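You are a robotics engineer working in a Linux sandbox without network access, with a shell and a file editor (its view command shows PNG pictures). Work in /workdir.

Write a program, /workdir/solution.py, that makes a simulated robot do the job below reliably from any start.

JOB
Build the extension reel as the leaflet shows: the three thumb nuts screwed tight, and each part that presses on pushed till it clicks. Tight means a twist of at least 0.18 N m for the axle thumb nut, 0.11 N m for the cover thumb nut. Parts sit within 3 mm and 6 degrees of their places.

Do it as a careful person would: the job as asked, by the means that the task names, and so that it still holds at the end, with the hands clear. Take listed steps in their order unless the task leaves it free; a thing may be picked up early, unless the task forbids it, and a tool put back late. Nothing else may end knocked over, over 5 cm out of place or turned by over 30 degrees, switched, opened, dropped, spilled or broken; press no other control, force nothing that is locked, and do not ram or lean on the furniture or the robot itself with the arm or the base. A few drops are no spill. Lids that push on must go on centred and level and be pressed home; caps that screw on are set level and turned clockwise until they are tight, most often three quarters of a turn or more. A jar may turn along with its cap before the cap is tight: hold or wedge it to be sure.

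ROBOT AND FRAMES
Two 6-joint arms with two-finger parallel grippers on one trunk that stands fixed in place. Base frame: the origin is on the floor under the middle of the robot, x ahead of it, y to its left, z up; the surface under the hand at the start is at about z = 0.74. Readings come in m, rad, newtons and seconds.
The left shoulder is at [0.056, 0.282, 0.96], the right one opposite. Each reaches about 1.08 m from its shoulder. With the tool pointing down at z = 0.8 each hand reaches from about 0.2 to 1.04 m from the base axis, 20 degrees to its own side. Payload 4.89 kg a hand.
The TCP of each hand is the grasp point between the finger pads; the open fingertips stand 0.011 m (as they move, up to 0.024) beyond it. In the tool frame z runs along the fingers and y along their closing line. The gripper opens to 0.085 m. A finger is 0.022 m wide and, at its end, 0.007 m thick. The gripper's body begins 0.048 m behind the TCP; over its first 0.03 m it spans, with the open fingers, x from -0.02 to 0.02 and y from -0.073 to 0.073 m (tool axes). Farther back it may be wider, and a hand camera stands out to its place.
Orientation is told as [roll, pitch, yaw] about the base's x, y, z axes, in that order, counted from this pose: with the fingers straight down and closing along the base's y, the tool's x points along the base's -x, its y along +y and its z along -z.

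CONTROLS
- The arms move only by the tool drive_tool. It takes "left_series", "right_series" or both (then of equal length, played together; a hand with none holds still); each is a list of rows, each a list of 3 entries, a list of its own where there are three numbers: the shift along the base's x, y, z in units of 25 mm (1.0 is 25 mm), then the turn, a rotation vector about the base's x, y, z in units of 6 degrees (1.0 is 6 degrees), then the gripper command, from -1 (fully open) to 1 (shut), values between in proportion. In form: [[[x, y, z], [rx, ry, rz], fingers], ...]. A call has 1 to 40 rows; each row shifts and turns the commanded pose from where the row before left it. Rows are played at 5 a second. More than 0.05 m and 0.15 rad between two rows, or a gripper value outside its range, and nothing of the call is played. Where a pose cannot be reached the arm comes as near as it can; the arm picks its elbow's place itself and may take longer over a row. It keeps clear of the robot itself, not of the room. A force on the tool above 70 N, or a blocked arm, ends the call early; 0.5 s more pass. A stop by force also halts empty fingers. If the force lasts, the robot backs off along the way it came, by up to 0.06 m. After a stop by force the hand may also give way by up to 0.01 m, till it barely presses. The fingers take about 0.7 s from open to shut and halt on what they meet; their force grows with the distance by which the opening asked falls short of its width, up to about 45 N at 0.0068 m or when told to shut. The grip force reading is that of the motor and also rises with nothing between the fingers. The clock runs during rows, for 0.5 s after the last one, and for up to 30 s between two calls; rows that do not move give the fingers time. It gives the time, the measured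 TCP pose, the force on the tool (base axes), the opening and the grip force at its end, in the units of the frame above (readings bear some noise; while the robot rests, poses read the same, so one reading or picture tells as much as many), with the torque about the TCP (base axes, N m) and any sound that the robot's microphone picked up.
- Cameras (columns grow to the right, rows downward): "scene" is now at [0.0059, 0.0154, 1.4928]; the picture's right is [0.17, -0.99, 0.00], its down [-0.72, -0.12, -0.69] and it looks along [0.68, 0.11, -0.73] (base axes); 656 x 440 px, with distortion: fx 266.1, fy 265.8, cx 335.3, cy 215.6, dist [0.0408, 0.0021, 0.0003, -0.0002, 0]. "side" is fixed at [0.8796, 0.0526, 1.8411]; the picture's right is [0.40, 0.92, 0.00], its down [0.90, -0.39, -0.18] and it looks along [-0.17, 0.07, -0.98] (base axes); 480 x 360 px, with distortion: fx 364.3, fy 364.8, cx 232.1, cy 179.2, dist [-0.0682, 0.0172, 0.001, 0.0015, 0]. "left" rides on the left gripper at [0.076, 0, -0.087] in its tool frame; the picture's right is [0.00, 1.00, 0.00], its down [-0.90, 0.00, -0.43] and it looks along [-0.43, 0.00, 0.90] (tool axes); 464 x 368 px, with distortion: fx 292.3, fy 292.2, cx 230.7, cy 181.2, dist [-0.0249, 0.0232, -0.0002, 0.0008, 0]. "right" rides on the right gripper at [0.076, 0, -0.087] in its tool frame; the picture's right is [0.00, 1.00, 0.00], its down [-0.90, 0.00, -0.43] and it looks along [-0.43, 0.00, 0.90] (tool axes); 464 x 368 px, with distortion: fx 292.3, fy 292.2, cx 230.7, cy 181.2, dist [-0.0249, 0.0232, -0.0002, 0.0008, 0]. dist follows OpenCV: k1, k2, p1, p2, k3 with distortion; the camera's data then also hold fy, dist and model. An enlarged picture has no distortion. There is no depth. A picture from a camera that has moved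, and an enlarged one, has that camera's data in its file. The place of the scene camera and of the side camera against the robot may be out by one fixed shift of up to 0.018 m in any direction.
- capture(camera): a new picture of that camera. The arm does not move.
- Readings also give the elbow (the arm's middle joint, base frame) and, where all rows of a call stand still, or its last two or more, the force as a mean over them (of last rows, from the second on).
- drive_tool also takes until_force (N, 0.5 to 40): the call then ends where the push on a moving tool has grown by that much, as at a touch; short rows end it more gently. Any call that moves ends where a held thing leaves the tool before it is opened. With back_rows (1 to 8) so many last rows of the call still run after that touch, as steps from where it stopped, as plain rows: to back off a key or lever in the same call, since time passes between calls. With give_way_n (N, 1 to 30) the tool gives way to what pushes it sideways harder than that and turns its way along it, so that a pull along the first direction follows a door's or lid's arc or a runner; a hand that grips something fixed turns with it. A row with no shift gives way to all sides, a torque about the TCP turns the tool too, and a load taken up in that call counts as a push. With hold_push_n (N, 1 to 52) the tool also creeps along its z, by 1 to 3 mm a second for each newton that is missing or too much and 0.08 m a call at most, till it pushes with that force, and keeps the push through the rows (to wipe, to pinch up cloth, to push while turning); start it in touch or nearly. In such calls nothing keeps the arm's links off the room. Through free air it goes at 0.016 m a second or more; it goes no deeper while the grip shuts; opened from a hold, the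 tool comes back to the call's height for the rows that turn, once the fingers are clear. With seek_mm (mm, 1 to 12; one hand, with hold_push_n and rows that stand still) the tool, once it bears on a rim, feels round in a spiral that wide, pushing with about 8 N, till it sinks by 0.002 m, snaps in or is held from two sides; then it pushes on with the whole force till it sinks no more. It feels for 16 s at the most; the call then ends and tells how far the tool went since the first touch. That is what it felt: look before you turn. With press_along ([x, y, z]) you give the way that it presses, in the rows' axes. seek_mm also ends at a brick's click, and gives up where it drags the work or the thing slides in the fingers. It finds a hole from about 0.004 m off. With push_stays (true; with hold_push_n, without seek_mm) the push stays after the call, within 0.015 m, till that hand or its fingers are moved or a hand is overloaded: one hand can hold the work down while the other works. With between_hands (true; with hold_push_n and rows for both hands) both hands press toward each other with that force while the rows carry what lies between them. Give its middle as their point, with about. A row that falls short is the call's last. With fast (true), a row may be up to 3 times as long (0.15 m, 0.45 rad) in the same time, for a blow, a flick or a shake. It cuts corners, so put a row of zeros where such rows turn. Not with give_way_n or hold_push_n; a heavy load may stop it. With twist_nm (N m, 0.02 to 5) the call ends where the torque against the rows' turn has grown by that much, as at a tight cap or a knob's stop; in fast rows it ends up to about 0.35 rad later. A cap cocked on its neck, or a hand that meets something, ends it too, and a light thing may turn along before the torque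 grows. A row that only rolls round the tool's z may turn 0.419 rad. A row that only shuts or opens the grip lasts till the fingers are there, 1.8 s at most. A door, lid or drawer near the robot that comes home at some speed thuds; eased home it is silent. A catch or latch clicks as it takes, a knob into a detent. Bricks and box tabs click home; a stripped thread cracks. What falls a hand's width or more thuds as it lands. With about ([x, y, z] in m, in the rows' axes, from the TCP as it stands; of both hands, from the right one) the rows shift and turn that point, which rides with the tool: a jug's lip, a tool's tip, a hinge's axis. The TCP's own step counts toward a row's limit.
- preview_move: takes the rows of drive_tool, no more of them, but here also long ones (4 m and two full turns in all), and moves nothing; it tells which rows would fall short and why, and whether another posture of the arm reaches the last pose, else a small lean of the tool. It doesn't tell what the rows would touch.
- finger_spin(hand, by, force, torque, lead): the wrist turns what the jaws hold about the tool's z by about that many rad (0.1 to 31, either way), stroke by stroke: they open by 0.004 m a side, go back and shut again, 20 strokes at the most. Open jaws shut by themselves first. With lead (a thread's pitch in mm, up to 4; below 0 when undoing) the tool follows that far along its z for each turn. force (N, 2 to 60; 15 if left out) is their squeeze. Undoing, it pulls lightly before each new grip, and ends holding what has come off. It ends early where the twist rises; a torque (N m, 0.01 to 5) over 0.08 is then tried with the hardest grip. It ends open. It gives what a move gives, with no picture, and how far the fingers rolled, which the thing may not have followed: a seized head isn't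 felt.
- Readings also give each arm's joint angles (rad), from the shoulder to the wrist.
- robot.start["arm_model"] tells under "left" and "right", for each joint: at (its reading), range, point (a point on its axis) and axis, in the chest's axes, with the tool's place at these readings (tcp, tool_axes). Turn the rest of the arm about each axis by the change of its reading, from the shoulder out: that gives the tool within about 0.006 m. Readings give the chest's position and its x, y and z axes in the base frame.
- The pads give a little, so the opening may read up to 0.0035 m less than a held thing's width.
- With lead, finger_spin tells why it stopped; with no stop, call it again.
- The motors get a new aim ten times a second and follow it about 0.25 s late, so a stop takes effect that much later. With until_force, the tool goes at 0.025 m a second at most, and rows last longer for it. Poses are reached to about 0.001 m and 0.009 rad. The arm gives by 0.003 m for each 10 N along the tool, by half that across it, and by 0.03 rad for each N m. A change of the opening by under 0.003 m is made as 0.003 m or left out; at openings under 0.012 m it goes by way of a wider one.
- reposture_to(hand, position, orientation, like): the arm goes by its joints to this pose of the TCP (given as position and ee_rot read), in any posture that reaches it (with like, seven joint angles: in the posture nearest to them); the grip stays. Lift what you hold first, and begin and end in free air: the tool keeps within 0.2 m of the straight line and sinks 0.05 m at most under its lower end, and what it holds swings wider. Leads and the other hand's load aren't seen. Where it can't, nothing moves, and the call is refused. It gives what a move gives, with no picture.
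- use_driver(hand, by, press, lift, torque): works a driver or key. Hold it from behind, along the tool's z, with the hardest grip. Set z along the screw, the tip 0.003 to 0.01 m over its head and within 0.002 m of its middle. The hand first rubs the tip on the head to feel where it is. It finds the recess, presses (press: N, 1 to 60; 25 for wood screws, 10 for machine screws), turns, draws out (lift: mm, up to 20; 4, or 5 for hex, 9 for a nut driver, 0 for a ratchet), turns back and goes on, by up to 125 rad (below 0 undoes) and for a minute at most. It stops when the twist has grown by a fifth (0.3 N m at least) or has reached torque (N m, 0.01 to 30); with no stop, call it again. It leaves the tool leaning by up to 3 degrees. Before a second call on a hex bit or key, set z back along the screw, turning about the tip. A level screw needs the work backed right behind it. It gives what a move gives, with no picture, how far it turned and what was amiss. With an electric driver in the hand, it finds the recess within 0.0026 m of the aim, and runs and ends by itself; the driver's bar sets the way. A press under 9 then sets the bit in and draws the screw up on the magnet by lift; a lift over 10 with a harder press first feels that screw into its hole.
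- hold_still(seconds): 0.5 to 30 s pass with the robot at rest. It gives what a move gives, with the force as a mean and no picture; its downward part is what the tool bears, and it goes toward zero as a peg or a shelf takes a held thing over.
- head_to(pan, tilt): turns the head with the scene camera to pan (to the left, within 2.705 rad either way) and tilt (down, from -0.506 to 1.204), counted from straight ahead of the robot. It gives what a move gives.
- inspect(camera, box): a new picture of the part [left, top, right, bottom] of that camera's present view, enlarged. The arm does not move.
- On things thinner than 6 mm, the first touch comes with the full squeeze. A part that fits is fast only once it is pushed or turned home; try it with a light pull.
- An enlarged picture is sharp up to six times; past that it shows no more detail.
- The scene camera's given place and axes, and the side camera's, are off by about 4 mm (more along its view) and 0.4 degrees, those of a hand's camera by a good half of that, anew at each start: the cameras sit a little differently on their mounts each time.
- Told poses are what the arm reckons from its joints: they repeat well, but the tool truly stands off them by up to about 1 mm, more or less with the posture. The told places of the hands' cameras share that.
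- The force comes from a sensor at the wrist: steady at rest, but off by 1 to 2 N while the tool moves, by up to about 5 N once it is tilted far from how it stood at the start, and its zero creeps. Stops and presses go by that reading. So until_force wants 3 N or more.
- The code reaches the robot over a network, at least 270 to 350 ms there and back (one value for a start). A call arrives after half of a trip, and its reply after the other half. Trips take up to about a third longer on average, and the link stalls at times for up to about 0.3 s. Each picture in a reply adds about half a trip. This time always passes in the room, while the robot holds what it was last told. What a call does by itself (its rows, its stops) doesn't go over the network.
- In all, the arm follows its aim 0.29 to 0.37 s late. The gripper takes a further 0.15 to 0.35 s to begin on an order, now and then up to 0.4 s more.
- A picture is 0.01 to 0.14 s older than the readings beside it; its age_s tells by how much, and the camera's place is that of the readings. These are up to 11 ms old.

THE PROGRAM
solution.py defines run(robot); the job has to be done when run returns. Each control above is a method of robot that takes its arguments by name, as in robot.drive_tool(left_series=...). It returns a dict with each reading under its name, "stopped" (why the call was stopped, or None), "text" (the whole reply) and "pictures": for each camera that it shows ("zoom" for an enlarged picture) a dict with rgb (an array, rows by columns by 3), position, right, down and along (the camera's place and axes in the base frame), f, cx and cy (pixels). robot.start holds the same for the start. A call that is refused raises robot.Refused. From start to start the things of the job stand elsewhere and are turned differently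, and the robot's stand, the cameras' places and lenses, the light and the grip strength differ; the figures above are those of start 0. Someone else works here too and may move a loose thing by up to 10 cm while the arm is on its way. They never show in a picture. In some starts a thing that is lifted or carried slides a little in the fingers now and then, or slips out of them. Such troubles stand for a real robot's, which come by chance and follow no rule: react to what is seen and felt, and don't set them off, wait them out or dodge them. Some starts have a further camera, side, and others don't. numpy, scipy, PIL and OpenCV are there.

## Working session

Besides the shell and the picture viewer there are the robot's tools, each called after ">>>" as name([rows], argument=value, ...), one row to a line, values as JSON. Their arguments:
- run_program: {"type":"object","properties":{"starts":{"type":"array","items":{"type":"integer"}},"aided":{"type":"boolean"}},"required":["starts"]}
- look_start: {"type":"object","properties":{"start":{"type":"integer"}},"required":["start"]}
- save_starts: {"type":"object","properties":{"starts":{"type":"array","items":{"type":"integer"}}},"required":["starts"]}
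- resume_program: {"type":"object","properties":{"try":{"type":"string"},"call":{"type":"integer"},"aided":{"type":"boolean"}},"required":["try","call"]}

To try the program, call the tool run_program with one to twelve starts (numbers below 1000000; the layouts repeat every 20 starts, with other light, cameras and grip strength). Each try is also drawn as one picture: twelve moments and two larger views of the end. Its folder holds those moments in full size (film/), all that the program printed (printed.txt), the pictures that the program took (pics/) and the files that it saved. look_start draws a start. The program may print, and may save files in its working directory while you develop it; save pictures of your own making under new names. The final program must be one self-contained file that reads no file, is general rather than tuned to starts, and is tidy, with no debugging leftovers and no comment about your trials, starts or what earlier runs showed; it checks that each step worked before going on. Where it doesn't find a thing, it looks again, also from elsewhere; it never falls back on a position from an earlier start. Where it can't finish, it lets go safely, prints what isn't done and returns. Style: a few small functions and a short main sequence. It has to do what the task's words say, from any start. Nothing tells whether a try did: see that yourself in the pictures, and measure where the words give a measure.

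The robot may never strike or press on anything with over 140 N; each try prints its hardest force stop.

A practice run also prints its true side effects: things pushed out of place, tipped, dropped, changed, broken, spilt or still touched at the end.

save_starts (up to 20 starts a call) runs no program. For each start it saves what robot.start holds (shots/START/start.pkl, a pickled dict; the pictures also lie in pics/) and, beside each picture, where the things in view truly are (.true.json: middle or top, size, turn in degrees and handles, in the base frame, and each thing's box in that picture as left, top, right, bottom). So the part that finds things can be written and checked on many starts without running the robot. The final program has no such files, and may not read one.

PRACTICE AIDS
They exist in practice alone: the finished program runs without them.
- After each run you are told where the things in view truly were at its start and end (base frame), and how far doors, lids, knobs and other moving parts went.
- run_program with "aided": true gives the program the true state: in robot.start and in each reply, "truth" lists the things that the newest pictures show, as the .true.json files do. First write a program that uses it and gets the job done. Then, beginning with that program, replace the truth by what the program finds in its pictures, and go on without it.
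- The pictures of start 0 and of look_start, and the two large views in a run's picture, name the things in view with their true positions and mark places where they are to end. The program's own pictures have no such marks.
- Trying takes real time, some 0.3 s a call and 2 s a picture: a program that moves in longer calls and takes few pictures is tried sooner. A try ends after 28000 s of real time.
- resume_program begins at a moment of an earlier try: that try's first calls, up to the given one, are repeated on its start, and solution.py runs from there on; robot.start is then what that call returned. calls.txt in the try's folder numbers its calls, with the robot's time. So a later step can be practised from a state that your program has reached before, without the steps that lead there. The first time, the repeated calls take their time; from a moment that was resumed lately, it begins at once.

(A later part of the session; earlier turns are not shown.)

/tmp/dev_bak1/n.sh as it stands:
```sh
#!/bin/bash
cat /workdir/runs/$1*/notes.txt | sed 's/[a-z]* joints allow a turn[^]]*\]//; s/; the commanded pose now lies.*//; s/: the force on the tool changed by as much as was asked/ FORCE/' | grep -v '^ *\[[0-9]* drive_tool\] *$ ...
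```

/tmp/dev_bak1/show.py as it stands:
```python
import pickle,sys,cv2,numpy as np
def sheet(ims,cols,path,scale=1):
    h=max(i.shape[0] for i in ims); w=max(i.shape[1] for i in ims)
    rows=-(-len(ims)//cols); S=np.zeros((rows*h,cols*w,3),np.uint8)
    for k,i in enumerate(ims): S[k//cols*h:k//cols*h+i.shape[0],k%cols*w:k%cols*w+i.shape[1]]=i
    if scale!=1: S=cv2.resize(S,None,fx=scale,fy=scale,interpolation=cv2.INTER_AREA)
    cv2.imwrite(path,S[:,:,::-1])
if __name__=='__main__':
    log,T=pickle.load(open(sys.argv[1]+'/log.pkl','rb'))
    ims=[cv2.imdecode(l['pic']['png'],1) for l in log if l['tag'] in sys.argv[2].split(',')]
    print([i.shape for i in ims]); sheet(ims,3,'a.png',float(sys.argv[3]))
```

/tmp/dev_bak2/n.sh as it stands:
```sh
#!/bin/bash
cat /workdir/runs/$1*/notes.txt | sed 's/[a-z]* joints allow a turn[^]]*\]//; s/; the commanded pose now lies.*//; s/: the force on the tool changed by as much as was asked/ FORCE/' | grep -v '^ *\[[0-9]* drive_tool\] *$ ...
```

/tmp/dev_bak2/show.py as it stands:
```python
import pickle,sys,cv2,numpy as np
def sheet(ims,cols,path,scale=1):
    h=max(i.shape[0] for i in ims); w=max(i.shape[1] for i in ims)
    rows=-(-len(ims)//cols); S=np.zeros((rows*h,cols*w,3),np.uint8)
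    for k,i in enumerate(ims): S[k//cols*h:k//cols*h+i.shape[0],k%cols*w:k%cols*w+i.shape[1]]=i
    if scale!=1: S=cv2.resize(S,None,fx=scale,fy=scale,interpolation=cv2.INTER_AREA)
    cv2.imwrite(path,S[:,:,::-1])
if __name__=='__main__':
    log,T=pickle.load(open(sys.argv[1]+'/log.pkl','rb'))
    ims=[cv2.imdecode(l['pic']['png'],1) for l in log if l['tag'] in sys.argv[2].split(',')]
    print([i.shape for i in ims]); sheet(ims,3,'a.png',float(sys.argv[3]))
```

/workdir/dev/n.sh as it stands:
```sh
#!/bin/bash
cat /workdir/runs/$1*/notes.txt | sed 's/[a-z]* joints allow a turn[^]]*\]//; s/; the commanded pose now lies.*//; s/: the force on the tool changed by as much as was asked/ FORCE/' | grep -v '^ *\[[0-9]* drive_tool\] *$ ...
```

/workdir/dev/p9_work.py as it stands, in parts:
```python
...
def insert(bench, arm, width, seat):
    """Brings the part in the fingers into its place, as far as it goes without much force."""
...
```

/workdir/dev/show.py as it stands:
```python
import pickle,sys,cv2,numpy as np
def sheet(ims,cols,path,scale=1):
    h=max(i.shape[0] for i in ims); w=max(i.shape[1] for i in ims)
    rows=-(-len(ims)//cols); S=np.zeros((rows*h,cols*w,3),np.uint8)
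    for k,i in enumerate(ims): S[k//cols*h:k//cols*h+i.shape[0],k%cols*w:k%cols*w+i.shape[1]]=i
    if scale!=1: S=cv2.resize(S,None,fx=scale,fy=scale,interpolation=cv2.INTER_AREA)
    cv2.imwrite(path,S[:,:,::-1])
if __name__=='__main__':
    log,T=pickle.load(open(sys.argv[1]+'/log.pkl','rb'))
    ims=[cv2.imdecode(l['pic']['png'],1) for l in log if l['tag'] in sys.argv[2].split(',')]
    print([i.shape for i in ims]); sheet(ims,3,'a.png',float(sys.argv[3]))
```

>>> run_program(starts=[40,41,43,46,48,50,55,59])

```text
start 40: the program ran to its end; ended at 2584 s after 915 calls; force stops 0; side effects: none; picture: runs/016_start40/film.png
truly, at the start (base frame, m): bearing bush middle [0.818, 0.508, 0.753], turned -143.0 degrees; reel drum middle [0.689, 0.299, 0.781], turned 162.0 degrees; axle washer middle [0.733, 0.437, 0.761], turned -90.0 degrees; drum cover middle [0.738, -0.145, 0.763], turned -90.0 degrees; axle thumb nut middle [0.539, 0.185, 0.753], turned -112.0 degrees; lead guide middle [0.671, 0.491, 0.754], turned -147.0 degrees; cover thumb nut middle [0.549, -0.011, 0.764], turned 142.0 degrees; cover thumb nut middle [0.813, -0.335, 0.752], turned 70.0 degrees; thermal cutout middle [0.882, -0.27, 0.748], turned 113.0 degrees; reset button middle [0.577, -0.136, 0.758], turned -145.0 degrees; socket module middle [0.569, 0.517, 0.754], turned -29.0 degrees; crank grip middle [0.726, -0.344, 0.75], turned -36.0 degrees; carrying handle middle [0.614, -0.256, 0.762], turned 76.0 degrees; reel shell middle [0.703, 0.08, 0.778], turned -90.0 degrees; reel parts board middle [0.698, 0.08, 0.755], turned -90.0 degrees
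truly, at the end (base frame, m): bearing bush middle [0.693, 0.078, 0.774], turned 92.0 degrees; reel drum middle [0.693, 0.077, 0.793], turned -138.0 degrees; axle washer middle [0.693, 0.077, 0.789], turned -116.0 degrees; drum cover middle [0.693, 0.077, 0.817], turned 41.0 degrees; axle thumb nut middle [0.693, 0.078, 0.797], turned -162.0 degrees; lead guide middle [0.589, 0.068, 0.779], turned -84.0 degrees; cover thumb nut middle [0.731, 0.036, 0.823], turned -81.0 degrees; cover thumb nut middle [0.656, 0.119, 0.823], turned -118.0 degrees; thermal cutout middle [0.644, 0.034, 0.826], turned 42.0 degrees; reset button middle [0.644, 0.034, 0.84], turned -54.0 degrees; socket module middle [0.693, 0.077, 0.825], turned 41.0 degrees; crank grip middle [0.746, 0.124, 0.827], turned -69.0 degrees; carrying handle middle [0.615, -0.256, 0.762], turned 77.0 degrees
Trying again: the fingers met something on their way to the carrying handle.
Trying again: the fingers met something on their way to the carrying handle.
Trying again: the fingers met something on their way to the carrying handle.
Trying again: the fingers met something on their way to the carrying handle.
Trying again: the fingers met something on their way to the carrying handle.
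Trying again: the fingers met something on their way to the carrying handle.
Trying again: the fingers met something on their way to the carrying handle.
Trying again: the fingers met something on their way to the carrying handle.
FAILED ('carrying handle',)

start 41: the program crashed; ended at 1215 s after 520 calls; force stops 0; side effects: none; picture: runs/016_start41/film.png
truly, at the start (base frame, m): bearing bush middle [0.91, 0.325, 0.761], turned 79.0 degrees; reel drum middle [0.793, 0.2, 0.781], turned -90.0 degrees; axle washer middle [0.783, 0.337, 0.761], turned -90.0 degrees; drum cover middle [0.788, -0.245, 0.763], turned -90.0 degrees; axle thumb nut middle [0.644, 0.143, 0.759], turned -34.0 degrees; lead guide middle [0.62, 0.419, 0.746], turned -163.0 degrees; cover thumb nut middle [0.656, -0.182, 0.764], turned -70.0 degrees; cover thumb nut middle [0.722, -0.433, 0.752], turned -28.0 degrees; thermal cutout middle [0.664, -0.445, 0.748], turned -109.0 degrees; reset button middle [0.685, -0.379, 0.758], turned -61.0 degrees; socket module middle [0.616, 0.332, 0.766], turned 50.0 degrees; crank grip middle [0.576, -0.431, 0.75], turned -129.0 degrees; carrying handle middle [0.862, -0.475, 0.756], turned -89.0 degrees; reel shell middle [0.753, -0.02, 0.778], turned -90.0 degrees; reel parts board middle [0.748, -0.02, 0.755], turned -90.0 degrees
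truly, at the end (base frame, m): bearing bush middle [0.743, -0.02, 0.774], turned 45.0 degrees; reel drum middle [0.743, -0.019, 0.793], turned -37.0 degrees; axle washer middle [0.743, -0.019, 0.789], turned -116.0 degrees; drum cover middle [0.788, -0.245, 0.763], turned -90.0 degrees; axle thumb nut middle [0.743, -0.019, 0.797], turned -52.0 degrees; lead guide middle [0.639, -0.015, 0.78], turned -92.0 degrees; cover thumb nut middle [0.656, -0.182, 0.764], turned -70.0 degrees; cover thumb nut middle [0.722, -0.433, 0.752], turned -28.0 degrees; thermal cutout middle [0.664, -0.445, 0.748], turned -109.0 degrees; reset button middle [0.685, -0.379, 0.758], turned -61.0 degrees; socket module middle [0.616, 0.332, 0.766], turned 50.0 degrees; crank grip middle [0.576, -0.431, 0.75], turned -129.0 degrees; carrying handle middle [0.867, -0.025, 0.779], turned 87.0 degrees
 free way.
Trying again: the left arm found no free way.
Trying again: the left arm found no free way.
Trying again: the left arm found no free way.
Trying again: the left arm found no free way.
Trying again: the left arm found no free way.
Trying again: the left arm found no free way.
FAILED ('drum cover',)
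Trying again: the left arm found no free way.
Trying again: the left arm found no free way.
Trying again: the left arm found no free way.
Trying again: the left arm found no free way.
Trying again: the left arm found no free way.
Trying again: the left arm found no free way.
Trying again: the left arm found no free way.
Trying again: the left arm found no free way.
FAILED ('cover thumb nut 1',)
Trying again: the left arm found no free way.
Trying again: the left arm found no free way.
Trying again: the left arm found no free way.
Trying again: the left arm found no free way.
Trying again: the left arm found no free way.
Trying again: the left arm found no free way.
Trying again: the left arm found no free way.
Trying again: the left arm found no free way.
FAILED ('cover thumb nut 2',)
Trying again: the left arm found no free way.
Trying again: the left arm found no free way.
Trying again: the left arm found no free way.
Trying again: the left arm found no free way.
Trying again: the left arm found no free way.
Trying again: the left arm found no free way.
Trying again: the left arm found no free way.
Trying again: the left arm found no free way.
FAILED ()
Trying again: the left arm found no free way.
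Trying again: the left arm found no free way.
Trying again: the left arm found no free way.
Trying again: the left arm found no free way.
Trying again: the left arm found no free way.
Trying again: the left arm found no free way.
Trying again: the left arm found no free way.
Trying again: the left arm found no free way.
FAILED ()
Traceback (most recent call last):
  File "solution.py", line 1594, in run
    bench.use(None)
    ~~~~~~~~~^^^^^^
  File "solution.py", line 935, in use
    self.active.travel(self.terrain(), self.active.home)
    ~~~~~~~~~~~~~~~~~~^^^^^^^^^^^^^^^^^^^^^^^^^^^^^^^^^^
  File "solution.py", line 744, in travel
    raise Trouble(f"the {self.side} arm found no free way")
<run_path>.Trouble: the left arm found no free way

start 43: the program ran to its end; ended at 4853 s after 1960 calls; force stops 0; side effects: none; picture: runs/016_start43/film.png
truly, at the start (base frame, m): bearing bush middle [0.518, 0.18, 0.765], turned -30.0 degrees; reel drum middle [0.693, 0.1, 0.781], turned -90.0 degrees; axle washer middle [0.683, 0.237, 0.761], turned -90.0 degrees; drum cover middle [0.688, -0.345, 0.763], turned -90.0 degrees; axle thumb nut middle [0.543, 0.305, 0.747], turned 53.0 degrees; lead guide middle [0.508, 0.259, 0.758], turned -109.0 degrees; cover thumb nut middle [0.5, -0.473, 0.764], turned -11.0 degrees; cover thumb nut middle [0.528, -0.265, 0.764], turned -100.0 degrees; thermal cutout middle [0.61, -0.499, 0.76], turned -128.0 degrees; reset button middle [0.856, -0.53, 0.746], turned -128.0 degrees; socket module middle [0.542, 0.073, 0.766], turned -71.0 degrees; crank grip middle [0.695, -0.468, 0.763], turned 24.0 degrees; carrying handle middle [0.52, -0.532, 0.753], turned -5.0 degrees; reel shell middle [0.653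, -0.12, 0.778], turned -90.0 degrees; reel parts board middle [0.648, -0.12, 0.755], turned -90.0 degrees
truly, at the end (base frame, m): bearing bush middle [0.643, -0.12, 0.774], turned -115.0 degrees; reel drum middle [0.644, -0.12, 0.793], turned -24.0 degrees; axle washer middle [0.644, -0.121, 0.789], turned -119.0 degrees; drum cover middle [0.644, -0.12, 0.817], turned -24.0 degrees; axle thumb nut middle [0.644, -0.12, 0.797], turned 5.0 degrees; lead guide middle [0.539, -0.12, 0.779], turned -90.0 degrees; cover thumb nut middle [0.666, -0.069, 0.823], turned 109.0 degrees; cover thumb nut middle [0.528, -0.265, 0.764], turned -100.0 degrees; thermal cutout middle [0.61, -0.499, 0.76], turned -128.0 degrees; reset button middle [0.856, -0.53, 0.746], turned -128.0 degrees; socket module middle [0.542, 0.073, 0.766], turned -71.0 degrees; crank grip middle [0.694, -0.467, 0.762], turned 89.0 degrees; carrying handle middle [0.52, -0.532, 0.753], turned -6.0 degrees; reel shell middle [0.654, -0.12, 0.778], turned -90.0 degrees; reel parts board middle [0.648, -0.12, 0.755], turned -90.0 degrees
he carrying handle is not to be found.
Trying again: the carrying handle is not where it was.
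Trying again: the carrying handle is not to be found.
FAILED ('carrying handle',)
Trying again: the cover thumb nut 2 cannot be gripped where it lies.
Trying again: the cover thumb nut 2 cannot be gripped where it lies.
Trying again: the cover thumb nut 2 cannot be gripped where it lies.
Trying again: the cover thumb nut 2 cannot be gripped where it lies.
Trying again: the cover thumb nut 2 cannot be gripped where it lies.
Trying again: the cover thumb nut 2 cannot be gripped where it lies.
Trying again: the cover thumb nut 2 cannot be gripped where it lies.
Trying again: the cover thumb nut 2 cannot be gripped where it lies.
FAILED ('cover thumb nut 2',)
Trying again: the right arm found no free way.
Trying again: the right arm found no free way.
Trying again: the right arm found no free way.
Trying again: the right arm found no free way.
Trying again: the right arm found no free way.
Trying again: the right arm found no free way.
Trying again: the right arm found no free way.
Trying again: the right arm found no free way.
FAILED ()
Trying again: the thermal cutout cannot be gripped where it lies.
Trying again: the thermal cutout cannot be gripped where it lies.
Trying again: the thermal cutout cannot be gripped where it lies.
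Trying again: the thermal cutout cannot be gripped where it lies.
Trying again: the thermal cutout cannot be gripped where it lies.
Trying again: the thermal cutout cannot be gripped where it lies.
Trying again: the thermal cutout cannot be gripped where it lies.
Trying again: the thermal cutout cannot be gripped where it lies.
FAILED ('thermal cutout',)
Trying again: the right arm found no free way.
Trying again: the right arm found no free way.
Trying again: the right arm found no free way.
Trying again: the right arm found no free way.
Trying again: the right arm found no free way.
Trying again: the right arm found no free way.
Trying again: the right arm found no free way.
Trying again: the right arm found no free way.
FAILED ('crank grip',)
Trying again: the right arm found no free way.
Trying again: the right arm found no free way.
Trying again: the right arm found no free way.
Trying again: the right arm found no free way.
Trying again: the right arm found no free way.
Trying again: the right arm found no free way.
Trying again: the right arm found no free way.
Trying again: the right arm found no free way.
FAILED ('socket module',)

start 46: the program ran to its end; ended at 3847 s after 1598 calls; force stops 1, the hardest at 70 N; side effects: none; picture: runs/016_start46/film.png
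truly, at the start (base frame, m): bearing bush middle [0.669, 0.186, 0.765], turned 130.0 degrees; reel drum middle [0.843, 0.25, 0.781], turned -90.0 degrees; axle washer middle [0.833, 0.387, 0.761], turned -90.0 degrees; drum cover middle [0.838, -0.195, 0.763], turned -90.0 degrees; axle thumb nut middle [0.739, 0.449, 0.747], turned -36.0 degrees; lead guide middle [0.848, 0.443, 0.753], turned 36.0 degrees; cover thumb nut middle [0.651, -0.294, 0.764], turned -139.0 degrees; cover thumb nut middle [0.993, -0.239, 0.752], turned -106.0 degrees; thermal cutout middle [0.802, -0.401, 0.748], turned 95.0 degrees; reset button middle [0.701, -0.415, 0.746], turned 117.0 degrees; socket module middle [0.67, 0.46, 0.76], turned 68.0 degrees; crank grip middle [0.734, -0.317, 0.763], turned 47.0 degrees; carrying handle middle [0.688, -0.29, 0.772], turned -90.0 degrees; reel shell middle [0.803, 0.03, 0.778], turned -90.0 degrees; reel parts board middle [0.798, 0.03, 0.755], turned -90.0 degrees
truly, at the end (base frame, m): bearing bush middle [0.796, 0.029, 0.774], turned 115.0 degrees; reel drum middle [0.796, 0.029, 0.793], turned -89.0 degrees; axle washer middle [0.796, 0.03, 0.789], turned -124.0 degrees; drum cover middle [0.796, 0.029, 0.817], turned -89.0 degrees; axle thumb nut middle [0.795, 0.03, 0.797], turned -26.0 degrees; lead guide middle [0.691, 0.029, 0.779], turned -90.0 degrees; cover thumb nut middle [0.74, 0.028, 0.823], turned -96.0 degrees; cover thumb nut middle [0.962, -0.193, 0.75], turned -143.0 degrees; thermal cutout middle [0.794, 0.095, 0.826], turned -89.0 degrees; reset button middle [0.794, 0.095, 0.84], turned 154.0 degrees; socket module middle [0.796, 0.029, 0.825], turned -89.0 degrees; crank grip middle [0.798, -0.041, 0.827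], turned 96.0 degrees; carrying handle middle [0.919, 0.031, 0.779], turned -89.0 degrees
Trying again: the left arm was stopped in row 17 (left hand): the held thing left the tool; the commanded pose is now the measured one.
Trying again: the cover thumb nut 1 slipped out of the fingers.
Trying again: the cover thumb nut 1 is not to be found.
Trying again: the cover thumb nut 1 is not to be found.
Trying again: the cover thumb nut 1 is not to be found.
Trying again: the cover thumb nut 1 is not to be found.
Trying again: the cover thumb nut 1 is not to be found.
Trying again: the cover thumb nut 1 is not to be found.
Trying again: the cover thumb nut 1 is not to be found.
FAILED ('cover thumb nut 1',)
Trying again: the right arm was stopped in row 20 (right hand): the held thing left the tool; the commanded pose is now the measured one.
FAILED ('reset button',)

start 48: the program crashed; ended at 5040 s after 2129 calls; force stops 0; side effects: none; picture: runs/016_start48/film.png
truly, at the start (base frame, m): bearing bush middle [0.63, 0.269, 0.765], turned -150.0 degrees; reel drum middle [0.793, 0.15, 0.781], turned -90.0 degrees; axle washer middle [0.783, 0.287, 0.761], turned -90.0 degrees; drum cover middle [0.788, -0.295, 0.763], turned -90.0 degrees; axle thumb nut middle [0.61, 0.337, 0.754], turned -169.0 degrees; lead guide middle [0.801, 0.356, 0.746], turned 48.0 degrees; cover thumb nut middle [0.603, -0.266, 0.764], turned 102.0 degrees; cover thumb nut middle [0.861, -0.492, 0.75], turned -179.0 degrees; thermal cutout middle [0.676, -0.501, 0.748], turned -47.0 degrees; reset button middle [0.888, -0.41, 0.758], turned 105.0 degrees; socket module middle [0.645, 0.14, 0.766], turned -170.0 degrees; crank grip middle [0.717, -0.502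, 0.75], turned -162.0 degrees; carrying handle middle [0.616, -0.361, 0.762], turned -141.0 degrees; reel shell middle [0.753, -0.07, 0.778], turned -90.0 degrees; reel parts board middle [0.748, -0.07, 0.755], turned -90.0 degrees
truly, at the end (base frame, m): bearing bush middle [0.666, 0.159, 0.765], turned -150.0 degrees; reel drum middle [0.743, -0.069, 0.79], turned -43.0 degrees; axle washer middle [0.742, -0.069, 0.789], turned -126.0 degrees; drum cover middle [0.788, -0.295, 0.763], turned -90.0 degrees; axle thumb nut middle [0.743, -0.069, 0.797], turned 54.0 degrees; lead guide middle [0.676, 0.289, 0.772], turned -45.0 degrees; cover thumb nut middle [0.603, -0.266, 0.764], turned 102.0 degrees; cover thumb nut middle [0.861, -0.492, 0.75], turned -179.0 degrees; thermal cutout middle [0.676, -0.501, 0.748], turned -47.0 degrees; reset button middle [0.888, -0.41, 0.758], turned 105.0 degrees; socket module middle [0.644, 0.045, 0.766], turned -171.0 degrees; crank grip middle [0.717, -0.502, 0.75], turned -162.0 degrees; carrying handle middle [0.866, -0.084, 0.779], turned 83.0 degrees; reel leaflet middle [1.019, -0.058, 0.873], turned -92.0 degrees; reel shell middle [0.753, -0.07, 0.778], turned -97.0 degrees; reel parts board middle [0.748, -0.07, 0.755], turned -90.0 degrees
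be found.
FAILED ('bearing bush',)
Trying again: the place for the reel drum is not where it was.
Trying again: the place for the reel drum is not where it was.
Trying again: the place for the reel drum is not where it was.
FAILED ('reel drum',)
Trying again: the fingers met something on their way to the carrying handle.
Trying again: the fingers met something on their way to the carrying handle.
Trying again: the lead guide slipped out of the fingers.
Trying again: the lead guide cannot be gripped where it lies.
Trying again: the lead guide cannot be gripped where it lies.
Trying again: the lead guide cannot be gripped where it lies.
Trying again: the lead guide cannot be gripped where it lies.
FAILED ('lead guide',)
Trying again: the left arm found no free way.
Trying again: the left arm found no free way.
Trying again: the left arm found no free way.
Trying again: the left arm found no free way.
Trying again: the left arm found no free way.
Trying again: the left arm found no free way.
Trying again: the left arm found no free way.
Trying again: the left arm found no free way.
FAILED ()
Trying again: the left arm found no free way.
Trying again: the left arm found no free way.
Trying again: the left arm found no free way.
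Trying again: the left arm found no free way.
Trying again: the left arm found no free way.
Trying again: the left arm found no free way.
Trying again: the left arm found no free way.
Trying again: the left arm found no free way.
FAILED ()
Trying again: the left arm found no free way.
Trying again: the left arm found no free way.
Trying again: the left arm found no free way.
Trying again: the left arm found no free way.
Trying again: the left arm found no free way.
Trying again: the left arm found no free way.
Trying again: the left arm found no free way.
Trying again: the left arm found no free way.
FAILED ()
Traceback (most recent call last):
  File "solution.py", line 1594, in run
    bench.use(None)
    ~~~~~~~~~^^^^^^
  File "solution.py", line 935, in use
    self.active.travel(self.terrain(), self.active.home)
    ~~~~~~~~~~~~~~~~~~^^^^^^^^^^^^^^^^^^^^^^^^^^^^^^^^^^
  File "solution.py", line 744, in travel
    raise Trouble(f"the {self.side} arm found no free way")
<run_path>.Trouble: the left arm found no free way

start 50: the program crashed; ended at 1471 s after 650 calls; force stops 0; side effects: none; picture: runs/016_start50/film.png
truly, at the start (base frame, m): bearing bush middle [0.663, 0.462, 0.753], turned 157.0 degrees; reel drum middle [0.843, 0.25, 0.781], turned -90.0 degrees; axle washer middle [0.833, 0.387, 0.761], turned -90.0 degrees; drum cover middle [0.838, -0.195, 0.763], turned -90.0 degrees; axle thumb nut middle [0.959, 0.43, 0.753], turned 92.0 degrees; lead guide middle [0.883, 0.424, 0.758], turned 72.0 degrees; cover thumb nut middle [0.662, -0.107, 0.764], turned -18.0 degrees; cover thumb nut middle [0.863, -0.413, 0.75], turned -12.0 degrees; thermal cutout middle [0.993, -0.261, 0.748], turned 80.0 degrees; reset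 button middle [0.667, -0.182, 0.758], turned 170.0 degrees; socket module middle [0.671, 0.319, 0.766], turned -15.0 degrees; crank grip middle [0.946, -0.401, 0.75], turned -124.0 degrees; carrying handle middle [0.684, -0.382, 0.76], turned 125.0 degrees; reel shell middle [0.803, 0.03, 0.778], turned -90.0 degrees; reel parts board middle [0.798, 0.03, 0.755], turned -90.0 degrees
truly, at the end (base frame, m): bearing bush middle [0.793, 0.031, 0.774], turned 127.0 degrees; reel drum middle [0.807, 0.085, 0.834], turned -112.0 degrees; axle washer middle [0.833, 0.387, 0.761], turned -90.0 degrees; drum cover middle [0.838, -0.195, 0.763], turned -90.0 degrees; axle thumb nut middle [0.959, 0.43, 0.753], turned 93.0 degrees; lead guide middle [0.883, 0.424, 0.758], turned 72.0 degrees; cover thumb nut middle [0.662, -0.107, 0.764], turned -18.0 degrees; cover thumb nut middle [0.863, -0.413, 0.75], turned -12.0 degrees; thermal cutout middle [0.993, -0.261, 0.748], turned 80.0 degrees; reset button middle [0.667, -0.182, 0.758], turned 170.0 degrees; socket module middle [0.671, 0.319, 0.766], turned -15.0 degrees; crank grip middle [0.946, -0.401, 0.75], turned -124.0 degrees; carrying handle middle [0.684, -0.382, 0.76], turned 125.0 degrees
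 the left arm found no free way.
Trying again: the left arm found no free way.
Trying again: the left arm found no free way.
Trying again: the left arm found no free way.
Trying again: the left arm found no free way.
Trying again: the left arm found no free way.
Trying again: the left arm found no free way.
FAILED ('carrying handle',)
Trying again: the left arm found no free way.
Trying again: the left arm found no free way.
Trying again: the left arm found no free way.
Trying again: the left arm found no free way.
Trying again: the left arm found no free way.
Trying again: the left arm found no free way.
Trying again: the left arm found no free way.
Trying again: the left arm found no free way.
FAILED ('lead guide',)
Trying again: the left arm found no free way.
Trying again: the left arm found no free way.
Trying again: the left arm found no free way.
Trying again: the left arm found no free way.
Trying again: the left arm found no free way.
Trying again: the left arm found no free way.
Trying again: the left arm found no free way.
Trying again: the left arm found no free way.
FAILED ()
Trying again: the left arm found no free way.
Trying again: the left arm found no free way.
Trying again: the left arm found no free way.
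Trying again: the left arm found no free way.
Trying again: the left arm found no free way.
Trying again: the left arm found no free way.
Trying again: the left arm found no free way.
Trying again: the left arm found no free way.
FAILED ()
Trying again: the left arm found no free way.
Trying again: the left arm found no free way.
Trying again: the left arm found no free way.
Trying again: the left arm found no free way.
Trying again: the left arm found no free way.
Trying again: the left arm found no free way.
Trying again: the left arm found no free way.
Trying again: the left arm found no free way.
FAILED ()
Traceback (most recent call last):
  File "solution.py", line 1594, in run
    bench.use(None)
    ~~~~~~~~~^^^^^^
  File "solution.py", line 935, in use
    self.active.travel(self.terrain(), self.active.home)
    ~~~~~~~~~~~~~~~~~~^^^^^^^^^^^^^^^^^^^^^^^^^^^^^^^^^^
  File "solution.py", line 744, in travel
    raise Trouble(f"the {self.side} arm found no free way")
<run_path>.Trouble: the left arm found no free way

start 55: the program ran to its end; ended at 2616 s after 940 calls; force stops 0; side effects: none; picture: runs/016_start55/film.png
truly, at the start (base frame, m): bearing bush middle [0.701, 0.41, 0.753], turned -97.0 degrees; reel drum middle [0.843, 0.2, 0.781], turned -90.0 degrees; axle washer middle [0.833, 0.337, 0.761], turned -90.0 degrees; drum cover middle [0.838, -0.245, 0.763], turned -90.0 degrees; axle thumb nut middle [0.847, 0.396, 0.747], turned 63.0 degrees; lead guide middle [0.903, 0.388, 0.754], turned 178.0 degrees; cover thumb nut middle [0.958, -0.286, 0.752], turned 81.0 degrees; cover thumb nut middle [0.884, -0.441, 0.752], turned 89.0 degrees; thermal cutout middle [0.801, -0.458, 0.748], turned 15.0 degrees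; reset button middle [0.747, -0.462, 0.747], turned 178.0 degrees; socket module middle [0.66, 0.164, 0.766], turned 39.0 degrees; crank grip middle [0.976, -0.376, 0.75], turned 0.0 degrees; carrying handle middle [0.669, -0.272, 0.762], turned -19.0 degrees; reel shell middle [0.803, -0.02, 0.778], turned -90.0 degrees; reel parts board middle [0.798, -0.02, 0.755], turned -90.0 degrees
truly, at the end (base frame, m): bearing bush middle [0.791, -0.027, 0.774], turned -165.0 degrees; reel drum middle [0.792, -0.027, 0.793], turned -93.0 degrees; axle washer middle [0.791, -0.027, 0.789], turned -109.0 degrees; drum cover middle [0.792, -0.026, 0.817], turned -93.0 degrees; axle thumb nut middle [0.791, -0.026, 0.797], turned -78.0 degrees; lead guide middle [0.687, -0.021, 0.78], turned 87.0 degrees; cover thumb nut middle [0.736, -0.024, 0.823], turned 114.0 degrees; cover thumb nut middle [0.848, -0.03, 0.823], turned -162.0 degrees; thermal cutout middle [0.796, 0.04, 0.826], turned 87.0 degrees; reset button middle [0.796, 0.04, 0.84], turned 143.0 degrees; socket module middle [0.792, -0.026, 0.825], turned -93.0 degrees; crank grip middle [0.976, -0.376, 0.75], turned 0.0 degrees; carrying handle middle [0.915, -0.033, 0.78], turned -93.0 degrees
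Trying again: the carrying handle is out of reach.
Trying again: the carrying handle is out of reach.
Trying again: the carrying handle is out of reach.
Trying again: the carrying handle is out of reach.
Trying again: the carrying handle is out of reach.
Trying again: the carrying handle is out of reach.
FAILED ('carrying handle',)
Trying again: the lead guide is not where it was.
FAILED ('lead guide',)
Trying again: the crank grip cannot be gripped where it lies.
Trying again: the crank grip cannot be gripped where it lies.
Trying again: the crank grip cannot be gripped where it lies.
Trying again: the crank grip cannot be gripped where it lies.
Trying again: the crank grip cannot be gripped where it lies.
Trying again: the crank grip cannot be gripped where it lies.
Trying again: the crank grip cannot be gripped where it lies.
Trying again: the crank grip cannot be gripped where it lies.
FAILED ('crank grip',)

start 59: the program ran to its end; ended at 2881 s after 1030 calls; force stops 0; side effects: none; picture: runs/016_start59/film.png
truly, at the start (base frame, m): bearing bush middle [0.63, 0.411, 0.753], turned -83.0 degrees; reel drum middle [0.743, 0.2, 0.781], turned -90.0 degrees; axle washer middle [0.733, 0.337, 0.761], turned -90.0 degrees; drum cover middle [0.71, -0.248, 0.763], turned 180.0 degrees; axle thumb nut middle [0.57, 0.329, 0.759], turned 88.0 degrees; lead guide middle [0.875, 0.418, 0.746], turned 145.0 degrees; cover thumb nut middle [0.872, -0.343, 0.752], turned -16.0 degrees; cover thumb nut middle [0.583, -0.178, 0.764], turned 95.0 degrees; thermal cutout middle [0.851, -0.447, 0.748], turned 114.0 degrees; reset button middle [0.7, -0.461, 0.746], turned -179.0 degrees; socket module middle [0.603, 0.161, 0.766], turned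 -59.0 degrees; crank grip middle [0.527, -0.323, 0.75], turned -171.0 degrees; carrying handle middle [0.586, -0.392, 0.762], turned -3.0 degrees; reel shell middle [0.703, -0.02, 0.778], turned -90.0 degrees; reel parts board middle [0.698, -0.02, 0.755], turned -90.0 degrees
truly, at the end (base frame, m): bearing bush middle [0.694, -0.02, 0.774], turned -126.0 degrees; reel drum middle [0.695, -0.02, 0.793], turned -97.0 degrees; axle washer middle [0.694, -0.02, 0.789], turned -128.0 degrees; drum cover middle [0.694, -0.02, 0.817], turned -97.0 degrees; axle thumb nut middle [0.694, -0.02, 0.797], turned 25.0 degrees; lead guide middle [0.59, -0.008, 0.779], turned -96.0 degrees; cover thumb nut middle [0.75, -0.027, 0.823], turned 15.0 degrees; cover thumb nut middle [0.639, -0.013, 0.823], turned 110.0 degrees; thermal cutout middle [0.702, 0.045, 0.826], turned 84.0 degrees; reset button middle [0.702, 0.046, 0.84], turned -139.0 degrees; socket module middle [0.694, -0.02, 0.825], turned -96.0 degrees; crank grip middle [0.527, -0.323, 0.75], turned -171.0 degrees; carrying handle middle [0.817, -0.034, 0.779], turned 84.0 degrees
Trying again: the fingers missed the thermal cutout.
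Trying again: the thermal cutout is not where it was.
Trying again: the right arm found no free way.
Trying again: the crank grip is not to be found.
Trying again: the crank grip cannot be gripped where it lies.
Trying again: the crank grip cannot be gripped where it lies.
Trying again: the crank grip cannot be gripped where it lies.
Trying again: the crank grip cannot be gripped where it lies.
Trying again: the crank grip cannot be gripped where it lies.
Trying again: the crank grip cannot be gripped where it lies.
Trying again: the crank grip cannot be gripped where it lies.
FAILED ('crank grip',)
```

```bash
cd /workdir; cat > dev/q.sh <<'EOF'
#!/bin/bash
# q.sh RUN lo hi [width]: notes between two call numbers, repeats folded
/workdir/dev/n.sh $1 ${4:-170} | awk -v lo=$2 -v hi=$3 '{n=$1; gsub(/\[/,"",n); if (n+0>0) cur=n+0; if (cur>=lo && cur<=hi) print}' | grep -v 'FORCE$\|drive_tool\] *$' | awk '{k=$0; sub(/^[0-9]+ [0-9]+s /,"",k); if (k!=p) print; p=k}' | sed 's/  */ /g'
EOF
chmod +x dev/q.sh; for s in 40 41 43 46 48 50 55 59; do echo "== $s"; dev/n.sh 016_start$s 120 | grep 'TROUBLE' | awk '{k=$0; sub(/^[0-9]+ [0-9]+s /,"",k); if (!(k in seen)) print; seen[k]=1}'; done; echo; dev/q.sh 016_start41 440 520
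```

```text
== 40
288 808s TROUBLE the fingers met something on their way to the carrying handle
== 41
381 1000s TROUBLE the lead guide is not where it was
400 1041s TROUBLE the lead guide cannot be gripped where it lies
412 1061s TROUBLE the left arm found no free way
== 43
472 1266s TROUBLE the carrying handle is not to be found
1452 3567s TROUBLE the carrying handle is not where it was
1831 4596s TROUBLE the cover thumb nut 2 cannot be gripped where it lies
1849 4635s TROUBLE the right arm found no free way
1867 4659s TROUBLE the thermal cutout cannot be gripped where it lies
== 46
222 491s TROUBLE the left arm was stopped in row 17 (left hand): the held thing left the tool; the commanded pose is now
471 1218s TROUBLE the cover thumb nut 1 slipped out of the fingers
572 1430s TROUBLE the cover thumb nut 1 is not to be found
1360 3262s TROUBLE the right arm was stopped in row 20 (right hand): the held thing left the tool; the commanded pose is
== 48
139 318s TROUBLE the left arm was stopped in row 10 (left hand): the held thing left the tool; the commanded pose is now
315 717s TROUBLE the bearing bush is not to be found
1393 3180s TROUBLE the place for the reel drum is not where it was
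1635 3877s TROUBLE the fingers met something on their way to the carrying handle
1763 4192s TROUBLE the lead guide slipped out of the fingers
2065 4953s TROUBLE the lead guide cannot be gripped where it lies
2075 4970s TROUBLE the left arm found no free way
== 50
191 460s TROUBLE the left arm was stopped in row 4 (left hand): the held thing left the tool; the commanded pose is now 
244 587s TROUBLE the left arm was stopped in row 12 (left hand): the held thing left the tool; the commanded pose is now
460 1142s TROUBLE the reel drum is not to be found
512 1276s TROUBLE the reel drum cannot be gripped where it lies
524 1294s TROUBLE the left arm found no free way
== 55
376 1019s TROUBLE the carrying handle is out of reach
475 1228s TROUBLE the lead guide is not where it was
881 2477s TROUBLE the crank grip cannot be gripped where it lies
== 59
599 1835s TROUBLE the fingers missed the thermal cutout
605 1848s TROUBLE the thermal cutout is not where it was
651 1962s TROUBLE the right arm found no free way
930 2652s TROUBLE the crank grip is not to be found
957 2713s TROUBLE the crank grip cannot be gripped where it lies

440 1096s TROUBLE the left arm found no free way
446 1105s FAILED (drum cover) Traceback (most recent call last):
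 File "solution.py", line 1585, in step
 try: persist(bench, *a)
 ~~~~~~~^^^^^^^^^^^
 File "solution.py", line 1525, in persist
 raise Trouble("it did not work in eight attempts")
<run_path>.Trouble: it did not work in eight attempts

448 1107s KEPT drum cover
448 1107s real 1449.16
448 1107s TROUBLE the left arm found no free way
464 1142s FAILED (cover thumb nut 1) Traceback (most recent call last):
 File "solution.py", line 1585, in step
 try: persist(bench, *a)
 ~~~~~~~^^^^^^^^^^^
 File "solution.py", line 1525, in persist
 raise Trouble("it did not work in eight attempts")
<run_path>.Trouble: it did not work in eight attempts

466 1145s KEPT cover thumb nut 1
466 1145s real 1493.48
466 1145s TROUBLE the left arm found no free way
482 1169s FAILED (cover thumb nut 2) Traceback (most recent call last):
 File "solution.py", line 1585, in step
 try: persist(bench, *a)
 ~~~~~~~^^^^^^^^^^^
 File "solution.py", line 1525, in persist
 raise Trouble("it did not work in eight attempts")
<run_path>.Trouble: it did not work in eight attempts

484 1172s KEPT cover thumb nut 2
484 1172s real 1519.05
484 1172s TROUBLE the left arm found no free way
500 1191s FAILED () Traceback (most recent call last):
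 File "solution.py", line 1585, in step
 try: persist(bench, *a)
 ~~~~~~~^^^^^^^^^^^
 File "solution.py", line 1525, in persist
 raise Trouble("it did not work in eight attempts")
<run_path>.Trouble: it did not work in eight attempts

502 1193s TROUBLE the left arm found no free way
518 1213s FAILED () Traceback (most recent call last):
 File "solution.py", line 1585, in step
 try: persist(bench, *a)
 ~~~~~~~^^^^^^^^^^^
 File "solution.py", line 1525, in persist
 raise Trouble("it did not work in eight attempts")
<run_path>.Trouble: it did not work in eight attempts
```

```bash
cd /workdir; sed -i "s/| grep -v 'FORCE/| grep -v '^ *File\\\\|^ *try: pers\\\\|~~~~\\\\|raise Trouble\\\\|^<run_path\\\\|^$\\\\| real \\\\|FORCE/" dev/q.sh; dev/q.sh 016_start41 290 414; echo; dev/q.sh 016_start55 330 530
```

```text
291 800s grip carrying handle 20.00 20.00 40.7 [0.7 2.2 2.3]
296 814s hold [-0.05 0.16 -0.02] [-0.07 0.58 -0.27] (0.57 90.04) 20.00
298 819s at [ 0.41 -0.47 1.37] [-0.2 -0.1 2.8]
299 821s press 8 803.65 [-1.5 -0.1 7.4] False
300 823s press 12 803.55 [-2.6 0.3 12.3] False
301 825s press 16 803.55 [-3.2 0.5 15.6] False
302 827s press 20 803.45 [-4.2 0.7 19.1] False
302 827s at [ 0.66 -0.76 1.08] [-4.2 0.7 19.1]
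304 832s KEPT carrying handle in
310 842s follow shell [ 0.74 -0.47 -0.4 ] 0.09 (0.64 629.90)
310 842s measure carrying handle left [-0.59 0.89 0.01] tilt 0.00 (0.71 232.51)
310 842s standing carrying handle [0.07 0.13 1.1 ] [ 0.03 0.02 -0.02]
318 863s press 15 819.83 [-2.9 0. 15.3] False
319 865s press 20 819.73 [-3.2 -0.9 20.2] False
320 867s press 25 819.63 [-4.8 -1.4 25. ] False
 [321 drive_tool] | heard: snap
321 869s press 30 818.73 [-6.8 -2.3 28.8] True
328 880s follow shell [ 1.2 -0.44 0.56] 0.52 (0.64 577.96)
328 880s measure carrying handle right [-0.49 -0.52 -1.33] tilt 0.00 (0.63 193.09)
328 880s standing carrying handle [-0.42 -0.39 -0.24] [0.03 0.02 0. ]
328 880s KEPT carrying handle
333 895s measure lead guide left [ 0.22 0.07 -0.16] tilt 89.23 (0.79 331.75)
333 895s PLAN lead guide left stand stand 3.45 lean 67.50 pick 21.74 tips [ 0. 0. 25.5]
335 903s pregrasp [ 0.42 -0.16 0. ] (0.76 172.32)
338 910s grip lead guide 22.00 22.10 39.6 [ 0.2 -0.3 1.6]
341 917s hold [-0.04 -0.13 -0.03] [-0.27 -0.65 -0.2 ] (0.66 120.09) 22.10
343 919s hold [-0.01 0.02 -0.01] [-0.11 -0.1 0.02] (0.65 118.75) 22.10
345 924s set down [-0.22 -0.45 -0.65]
352 942s follow shell [-0.31 -0.06 0.57] -0.04 (0.59 391.41)
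356 952s measure lead guide right [0.89 0.84 0.6 ] tilt 0.00 (0.45 125.82)
356 952s PLAN lead guide right seat seat 0.56 lean 0.00 pick 0.00 tips [-3. 0. 19.5]
358 956s pregrasp [ 0.1 -0.03 -0. ] (0.67 139.82)
361 963s grip lead guide 22.00 22.10 39.7 [-0.4 0.6 0.6]
364 969s SLID
364 969s hold [1.38 0.5 2.74] [-0.5 6.89 0. ] (0.49 85.24) 22.10
366 970s SLID
366 970s hold [-1.25 0.05 0.01] [ 0. -2.47 0.05] (0.53 99.28) 22.10
369 977s at [0.6 0.01 4.73] [ 1. 0.7 -0.2]
370 979s press 8 806.11 [2.1 0.3 7.2] False
371 981s press 12 805.21 [ 1.5 0.5 11.3] False
372 983s press 16 804.91 [ 0.3 -0.1 17.1] False
373 986s press 20 802.61 [-0.6 1.2 19.7] False
373 986s at [ 0.7 0.36 -3.86] [-0.6 1.2 19.7]
375 990s KEPT lead guide in
381 1000s follow shell [-0.68 0.38 -0.35] 0.04 (0.59 532.49)
381 1000s measure lead guide right [-0.38 -0.4 4.06] tilt 0.00 (0.44 82.39)
381 1000s TROUBLE the lead guide is not where it was
396 1031s identify lead guide [ 0.64 -0.01 0.78] tilt 178.02 (0.34 37.91)
400 1041s identify lead guide [0.85 0.03 0.79] tilt 90.22 (0.67 112.92)
400 1041s TROUBLE the lead guide cannot be gripped where it lies
410 1059s FAILED (lead guide) Traceback (most recent call last):
412 1061s KEPT lead guide
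412 1061s TROUBLE the left arm found no free way

331 921s grip carrying handle 20.00 20.00 44.6 [ 2. -0.9 1.5]
336 934s hold [-0.12 0.1 -0.06] [-0.06 0.26 0.21] (0.64 111.73) 20.00
338 938s set down [ 0.67 0.59 -0.97]
347 956s follow shell [0.9 1.43 0.53] 0.18 (0.83 1274.87)
351 968s measure carrying handle right [0.66 1.62 1.07] tilt 0.00 (0.88 359.03)
351 968s PLAN carrying handle right seat seat 12.93 lean 33.75 pick 33.75 tips [ 0. 3. 27.]
353 971s pregrasp [-0.03 0.31 -0.01] (0.89 182.08)
356 978s grip carrying handle 20.00 20.00 45.7 [0.9 0.3 2. ]
359 985s SLID
359 985s hold [-0.27 0.03 1.13] [-0.65 -0.14 0.37] (0.49 73.61) 20.00
364 996s at [0.49 0.28 0.73] [-2. -0.8 1.5]
365 998s press 8 807.95 [-3.3 -0.6 7.5] False
366 1001s press 12 807.85 [-4.5 -0.9 11. ] False
367 1003s press 16 807.85 [-5.5 -1.1 16.2] False
368 1005s press 20 807.75 [-5.6 -1. 19.3] False
368 1005s at [0.81 0.79 0.3 ] [-5.6 -1. 19.3]
370 1010s KEPT carrying handle in
376 1019s follow shell [ 0.47 -0.19 -0.19] -0.20 (0.68 713.91)
376 1019s measure carrying handle right [-0.79 -0.71 0.85] tilt 0.00 (0.66 211.97)
376 1019s standing carrying handle [0.02 0.08 1.15] [-0. -0.01 0.04]
376 1019s TROUBLE the carrying handle is out of reach
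378 1024s KEPT carrying handle in
384 1032s follow shell [-0.11 -0.06 0.34] 0.07 (0.68 714.43)
384 1032s measure carrying handle right [-0.1 -0.31 0. ] tilt 0.00 (0.65 205.81)
384 1032s standing carrying handle [-0.08 -0.23 1.15] [-0. -0.01 -0.01]
384 1032s TROUBLE the carrying handle is out of reach
386 1037s KEPT carrying handle in
392 1046s follow shell [ 0.11 0.15 -0.13] -0.07 (0.68 709.96)
392 1046s measure carrying handle right [0.05 0.17 0.05] tilt 0.00 (0.66 210.42)
392 1046s standing carrying handle [-0.03 -0.05 1.2 ] [-0. -0.01 0.07]
392 1046s TROUBLE the carrying handle is out of reach
394 1050s KEPT carrying handle in
400 1059s follow shell [ 0.04 0.02 -0.08] 0.02 (0.68 705.22)
400 1059s measure carrying handle right [ 0.05 0.03 -0.04] tilt 0.00 (0.66 209.64)
400 1059s standing carrying handle [ 0.02 -0.03 1.16] [-0. -0.01 0.03]
400 1059s TROUBLE the carrying handle is out of reach
402 1064s KEPT carrying handle in
408 1072s follow shell [-0.23 -0.1 -0.02] -0.02 (0.69 718.21)
408 1072s measure carrying handle right [ 0.01 0.06 -0.08] tilt 0.00 (0.66 212.16)
408 1072s standing carrying handle [0.03 0.04 1.09] [-0. -0.01 0.06]
408 1072s TROUBLE the carrying handle is out of reach
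410 1077s KEPT carrying handle in
416 1086s follow shell [ 0.08 -0.01 -0. ] 0.04 (0.69 719.58)
416 1086s measure carrying handle right [-0.06 -0.13 0.08] tilt 0.00 (0.67 215.86)
416 1086s standing carrying handle [-0.03 -0.09 1.16] [-0. -0.01 0.01]
416 1086s TROUBLE the carrying handle is out of reach
418 1090s FAILED (carrying handle) Traceback (most recent call last):
420 1093s KEPT carrying handle
425 1107s measure lead guide left [ 0.54 1.2 -1.32] tilt 115.48 (0.81 323.39)
425 1107s PLAN lead guide left stand stand 3.69 lean 67.50 pick 47.98 tips [-3. 0. 18.]
427 1115s pregrasp [ 0.3 0.34 -0.01] (0.66 135.47)
430 1122s grip lead guide 22.00 22.00 43.7 [ 0.8 -1.2 2. ]
433 1129s hold [0.27 0.32 0.19] [-0.25 0.46 -0.33] (0.65 118.29) 22.00
435 1134s set down [ 0.39 -0.38 -0.96]
441 1150s follow shell [-1.18 -2.94 -0.44] -0.10 (0.69 517.79)
445 1161s measure lead guide left [ 0.31 -0.53 0.59] tilt 0.00 (0.65 247.11)
445 1161s PLAN lead guide left seat seat 0.61 lean 0.00 pick 0.00 tips [-3. 0. 19.5]
447 1165s pregrasp [-0.24 -0.04 -0. ] (0.59 113.71)
450 1172s grip lead guide 22.00 22.00 44.4 [-0.2 -0.1 1.1]
453 1178s hold [-0.03 0.12 -0.02] [ 0.82 -0.3 0.38] (0.65 116.29) 22.00
457 1187s at [ 0.28 -0.34 0.26] [0.1 0.2 1.9]
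458 1189s press 8 803.50 [-1.1 0.9 7.2] False
459 1191s press 12 803.40 [-0.3 1.5 10.9] False
460 1193s press 16 803.30 [-1.7 2.4 16.7] False
461 1196s press 20 803.20 [-5.2 3.5 21.3] False
461 1196s at [ 0.91 -0.56 -0.13] [-5.2 3.5 21.3]
463 1200s KEPT lead guide in
469 1211s follow shell [ 0.08 -0.28 -0.37] -0.04 (0.63 603.08)
469 1211s measure lead guide left [ 1.43 26.48 28.14] tilt 83.08 (0.47 142.31)
469 1211s standing lead guide [ 2.35 25.92 28.01] [82.84 -6.59 -4.06]
473 1223s measure lead guide left [-0.25 0.62 1.17] tilt 84.32 (0.49 147.80)
473 1223s PLAN lead guide left lay lay 4.50 lean 90.00 pick 53.47 tips [ 1.5 6. 20. ]
475 1228s pregrasp [-0.11 0.08 0. ] (-0.02 -85.21)
475 1228s TROUBLE the lead guide is not where it was
481 1243s measure lead guide left [ -1.68 -26.93 11.28] tilt 179.42 (0.53 166.67)
481 1243s PLAN lead guide left lay lay 4.02 lean 146.25 pick 33.32 tips [ 4.5 0. 16.5]
483 1250s pregrasp [-0.22 0.12 -0. ] (0.68 92.37)
486 1256s grip lead guide 22.00 22.30 44.2 [-2.5 -0.1 0.7]
489 1263s SLID
489 1263s hold [ 3.3 -0.23 3.34] [ -0.95 -14.82 -1.06] (0.60 119.09) 22.30
491 1266s hold [-0.02 -0.09 -0.01] [-0.53 0.08 -0.5 ] (0.60 124.38) 22.30
493 1270s set down [ 0.12 -0.16 1.82]
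499 1286s measure lead guide left [-17.63 -31.96 -2.45] tilt 89.97 (0.65 241.45)
499 1286s PLAN lead guide left stand stand 4.02 lean 67.50 pick 22.47 tips [ 1.5 0. 28.5]
501 1295s pregrasp [0.45 0.1 0. ] (0.73 160.85)
504 1302s grip lead guide 22.00 22.00 43.8 [ 0.4 -1. 1.3]
507 1310s hold [0.2 0.03 0.15] [0.28 0.16 0.27] (0.73 137.91) 22.00
509 1314s set down [ 0.11 -0.04 -0.97]
515 1330s follow shell [ 0.15 -0.44 -0.07] 0.18 (0.66 486.99)
519 1341s measure lead guide left [-0.22 -0.17 0.61] tilt 0.00 (0.60 217.34)
519 1341s PLAN lead guide left seat seat 0.63 lean 0.00 pick 0.00 tips [-3. 0. 19.5]
521 1344s pregrasp [-0.08 -0.09 -0. ] (0.57 105.75)
524 1351s grip lead guide 22.00 22.00 43.6 [-0.2 0.4 0.2]
527 1357s hold [ 0.16 -0.5 0.12] [ 1.03 -0.13 0.24] (0.65 115.99) 22.00
```

```bash
cd /workdir; cat > dev/sn.py <<'EOF'
import sys,glob,cv2
sys.path.insert(0,'/workdir/dev')
from show import sheet
# sn.py scale cols RUN:call,call ...
ims=[]
for a in sys.argv[3:]:
    r,cs=a.split(':'); r=glob.glob('/workdir/runs/'+r+'*')[0]
    for c in cs.split(','):
        if c.endswith('-'): ims.append(cv2.imread(sorted(glob.glob(r+'/s_%04d_*.jpg'%int(c[:-1])))[0])[:,:,::-1])
        else: ims.append(cv2.imread(sorted(glob.glob(r+'/s_%04d_*.jpg'%int(c)))[-1])[:,:,::-1])
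sheet(ims,int(sys.argv[2]),'/workdir/a.png',float(sys.argv[1]))
EOF
python3 dev/sn.py 0.7 4 016_start41:356,364,366,381 016_start55:469,473,481,489
```

```text
(no output)
```

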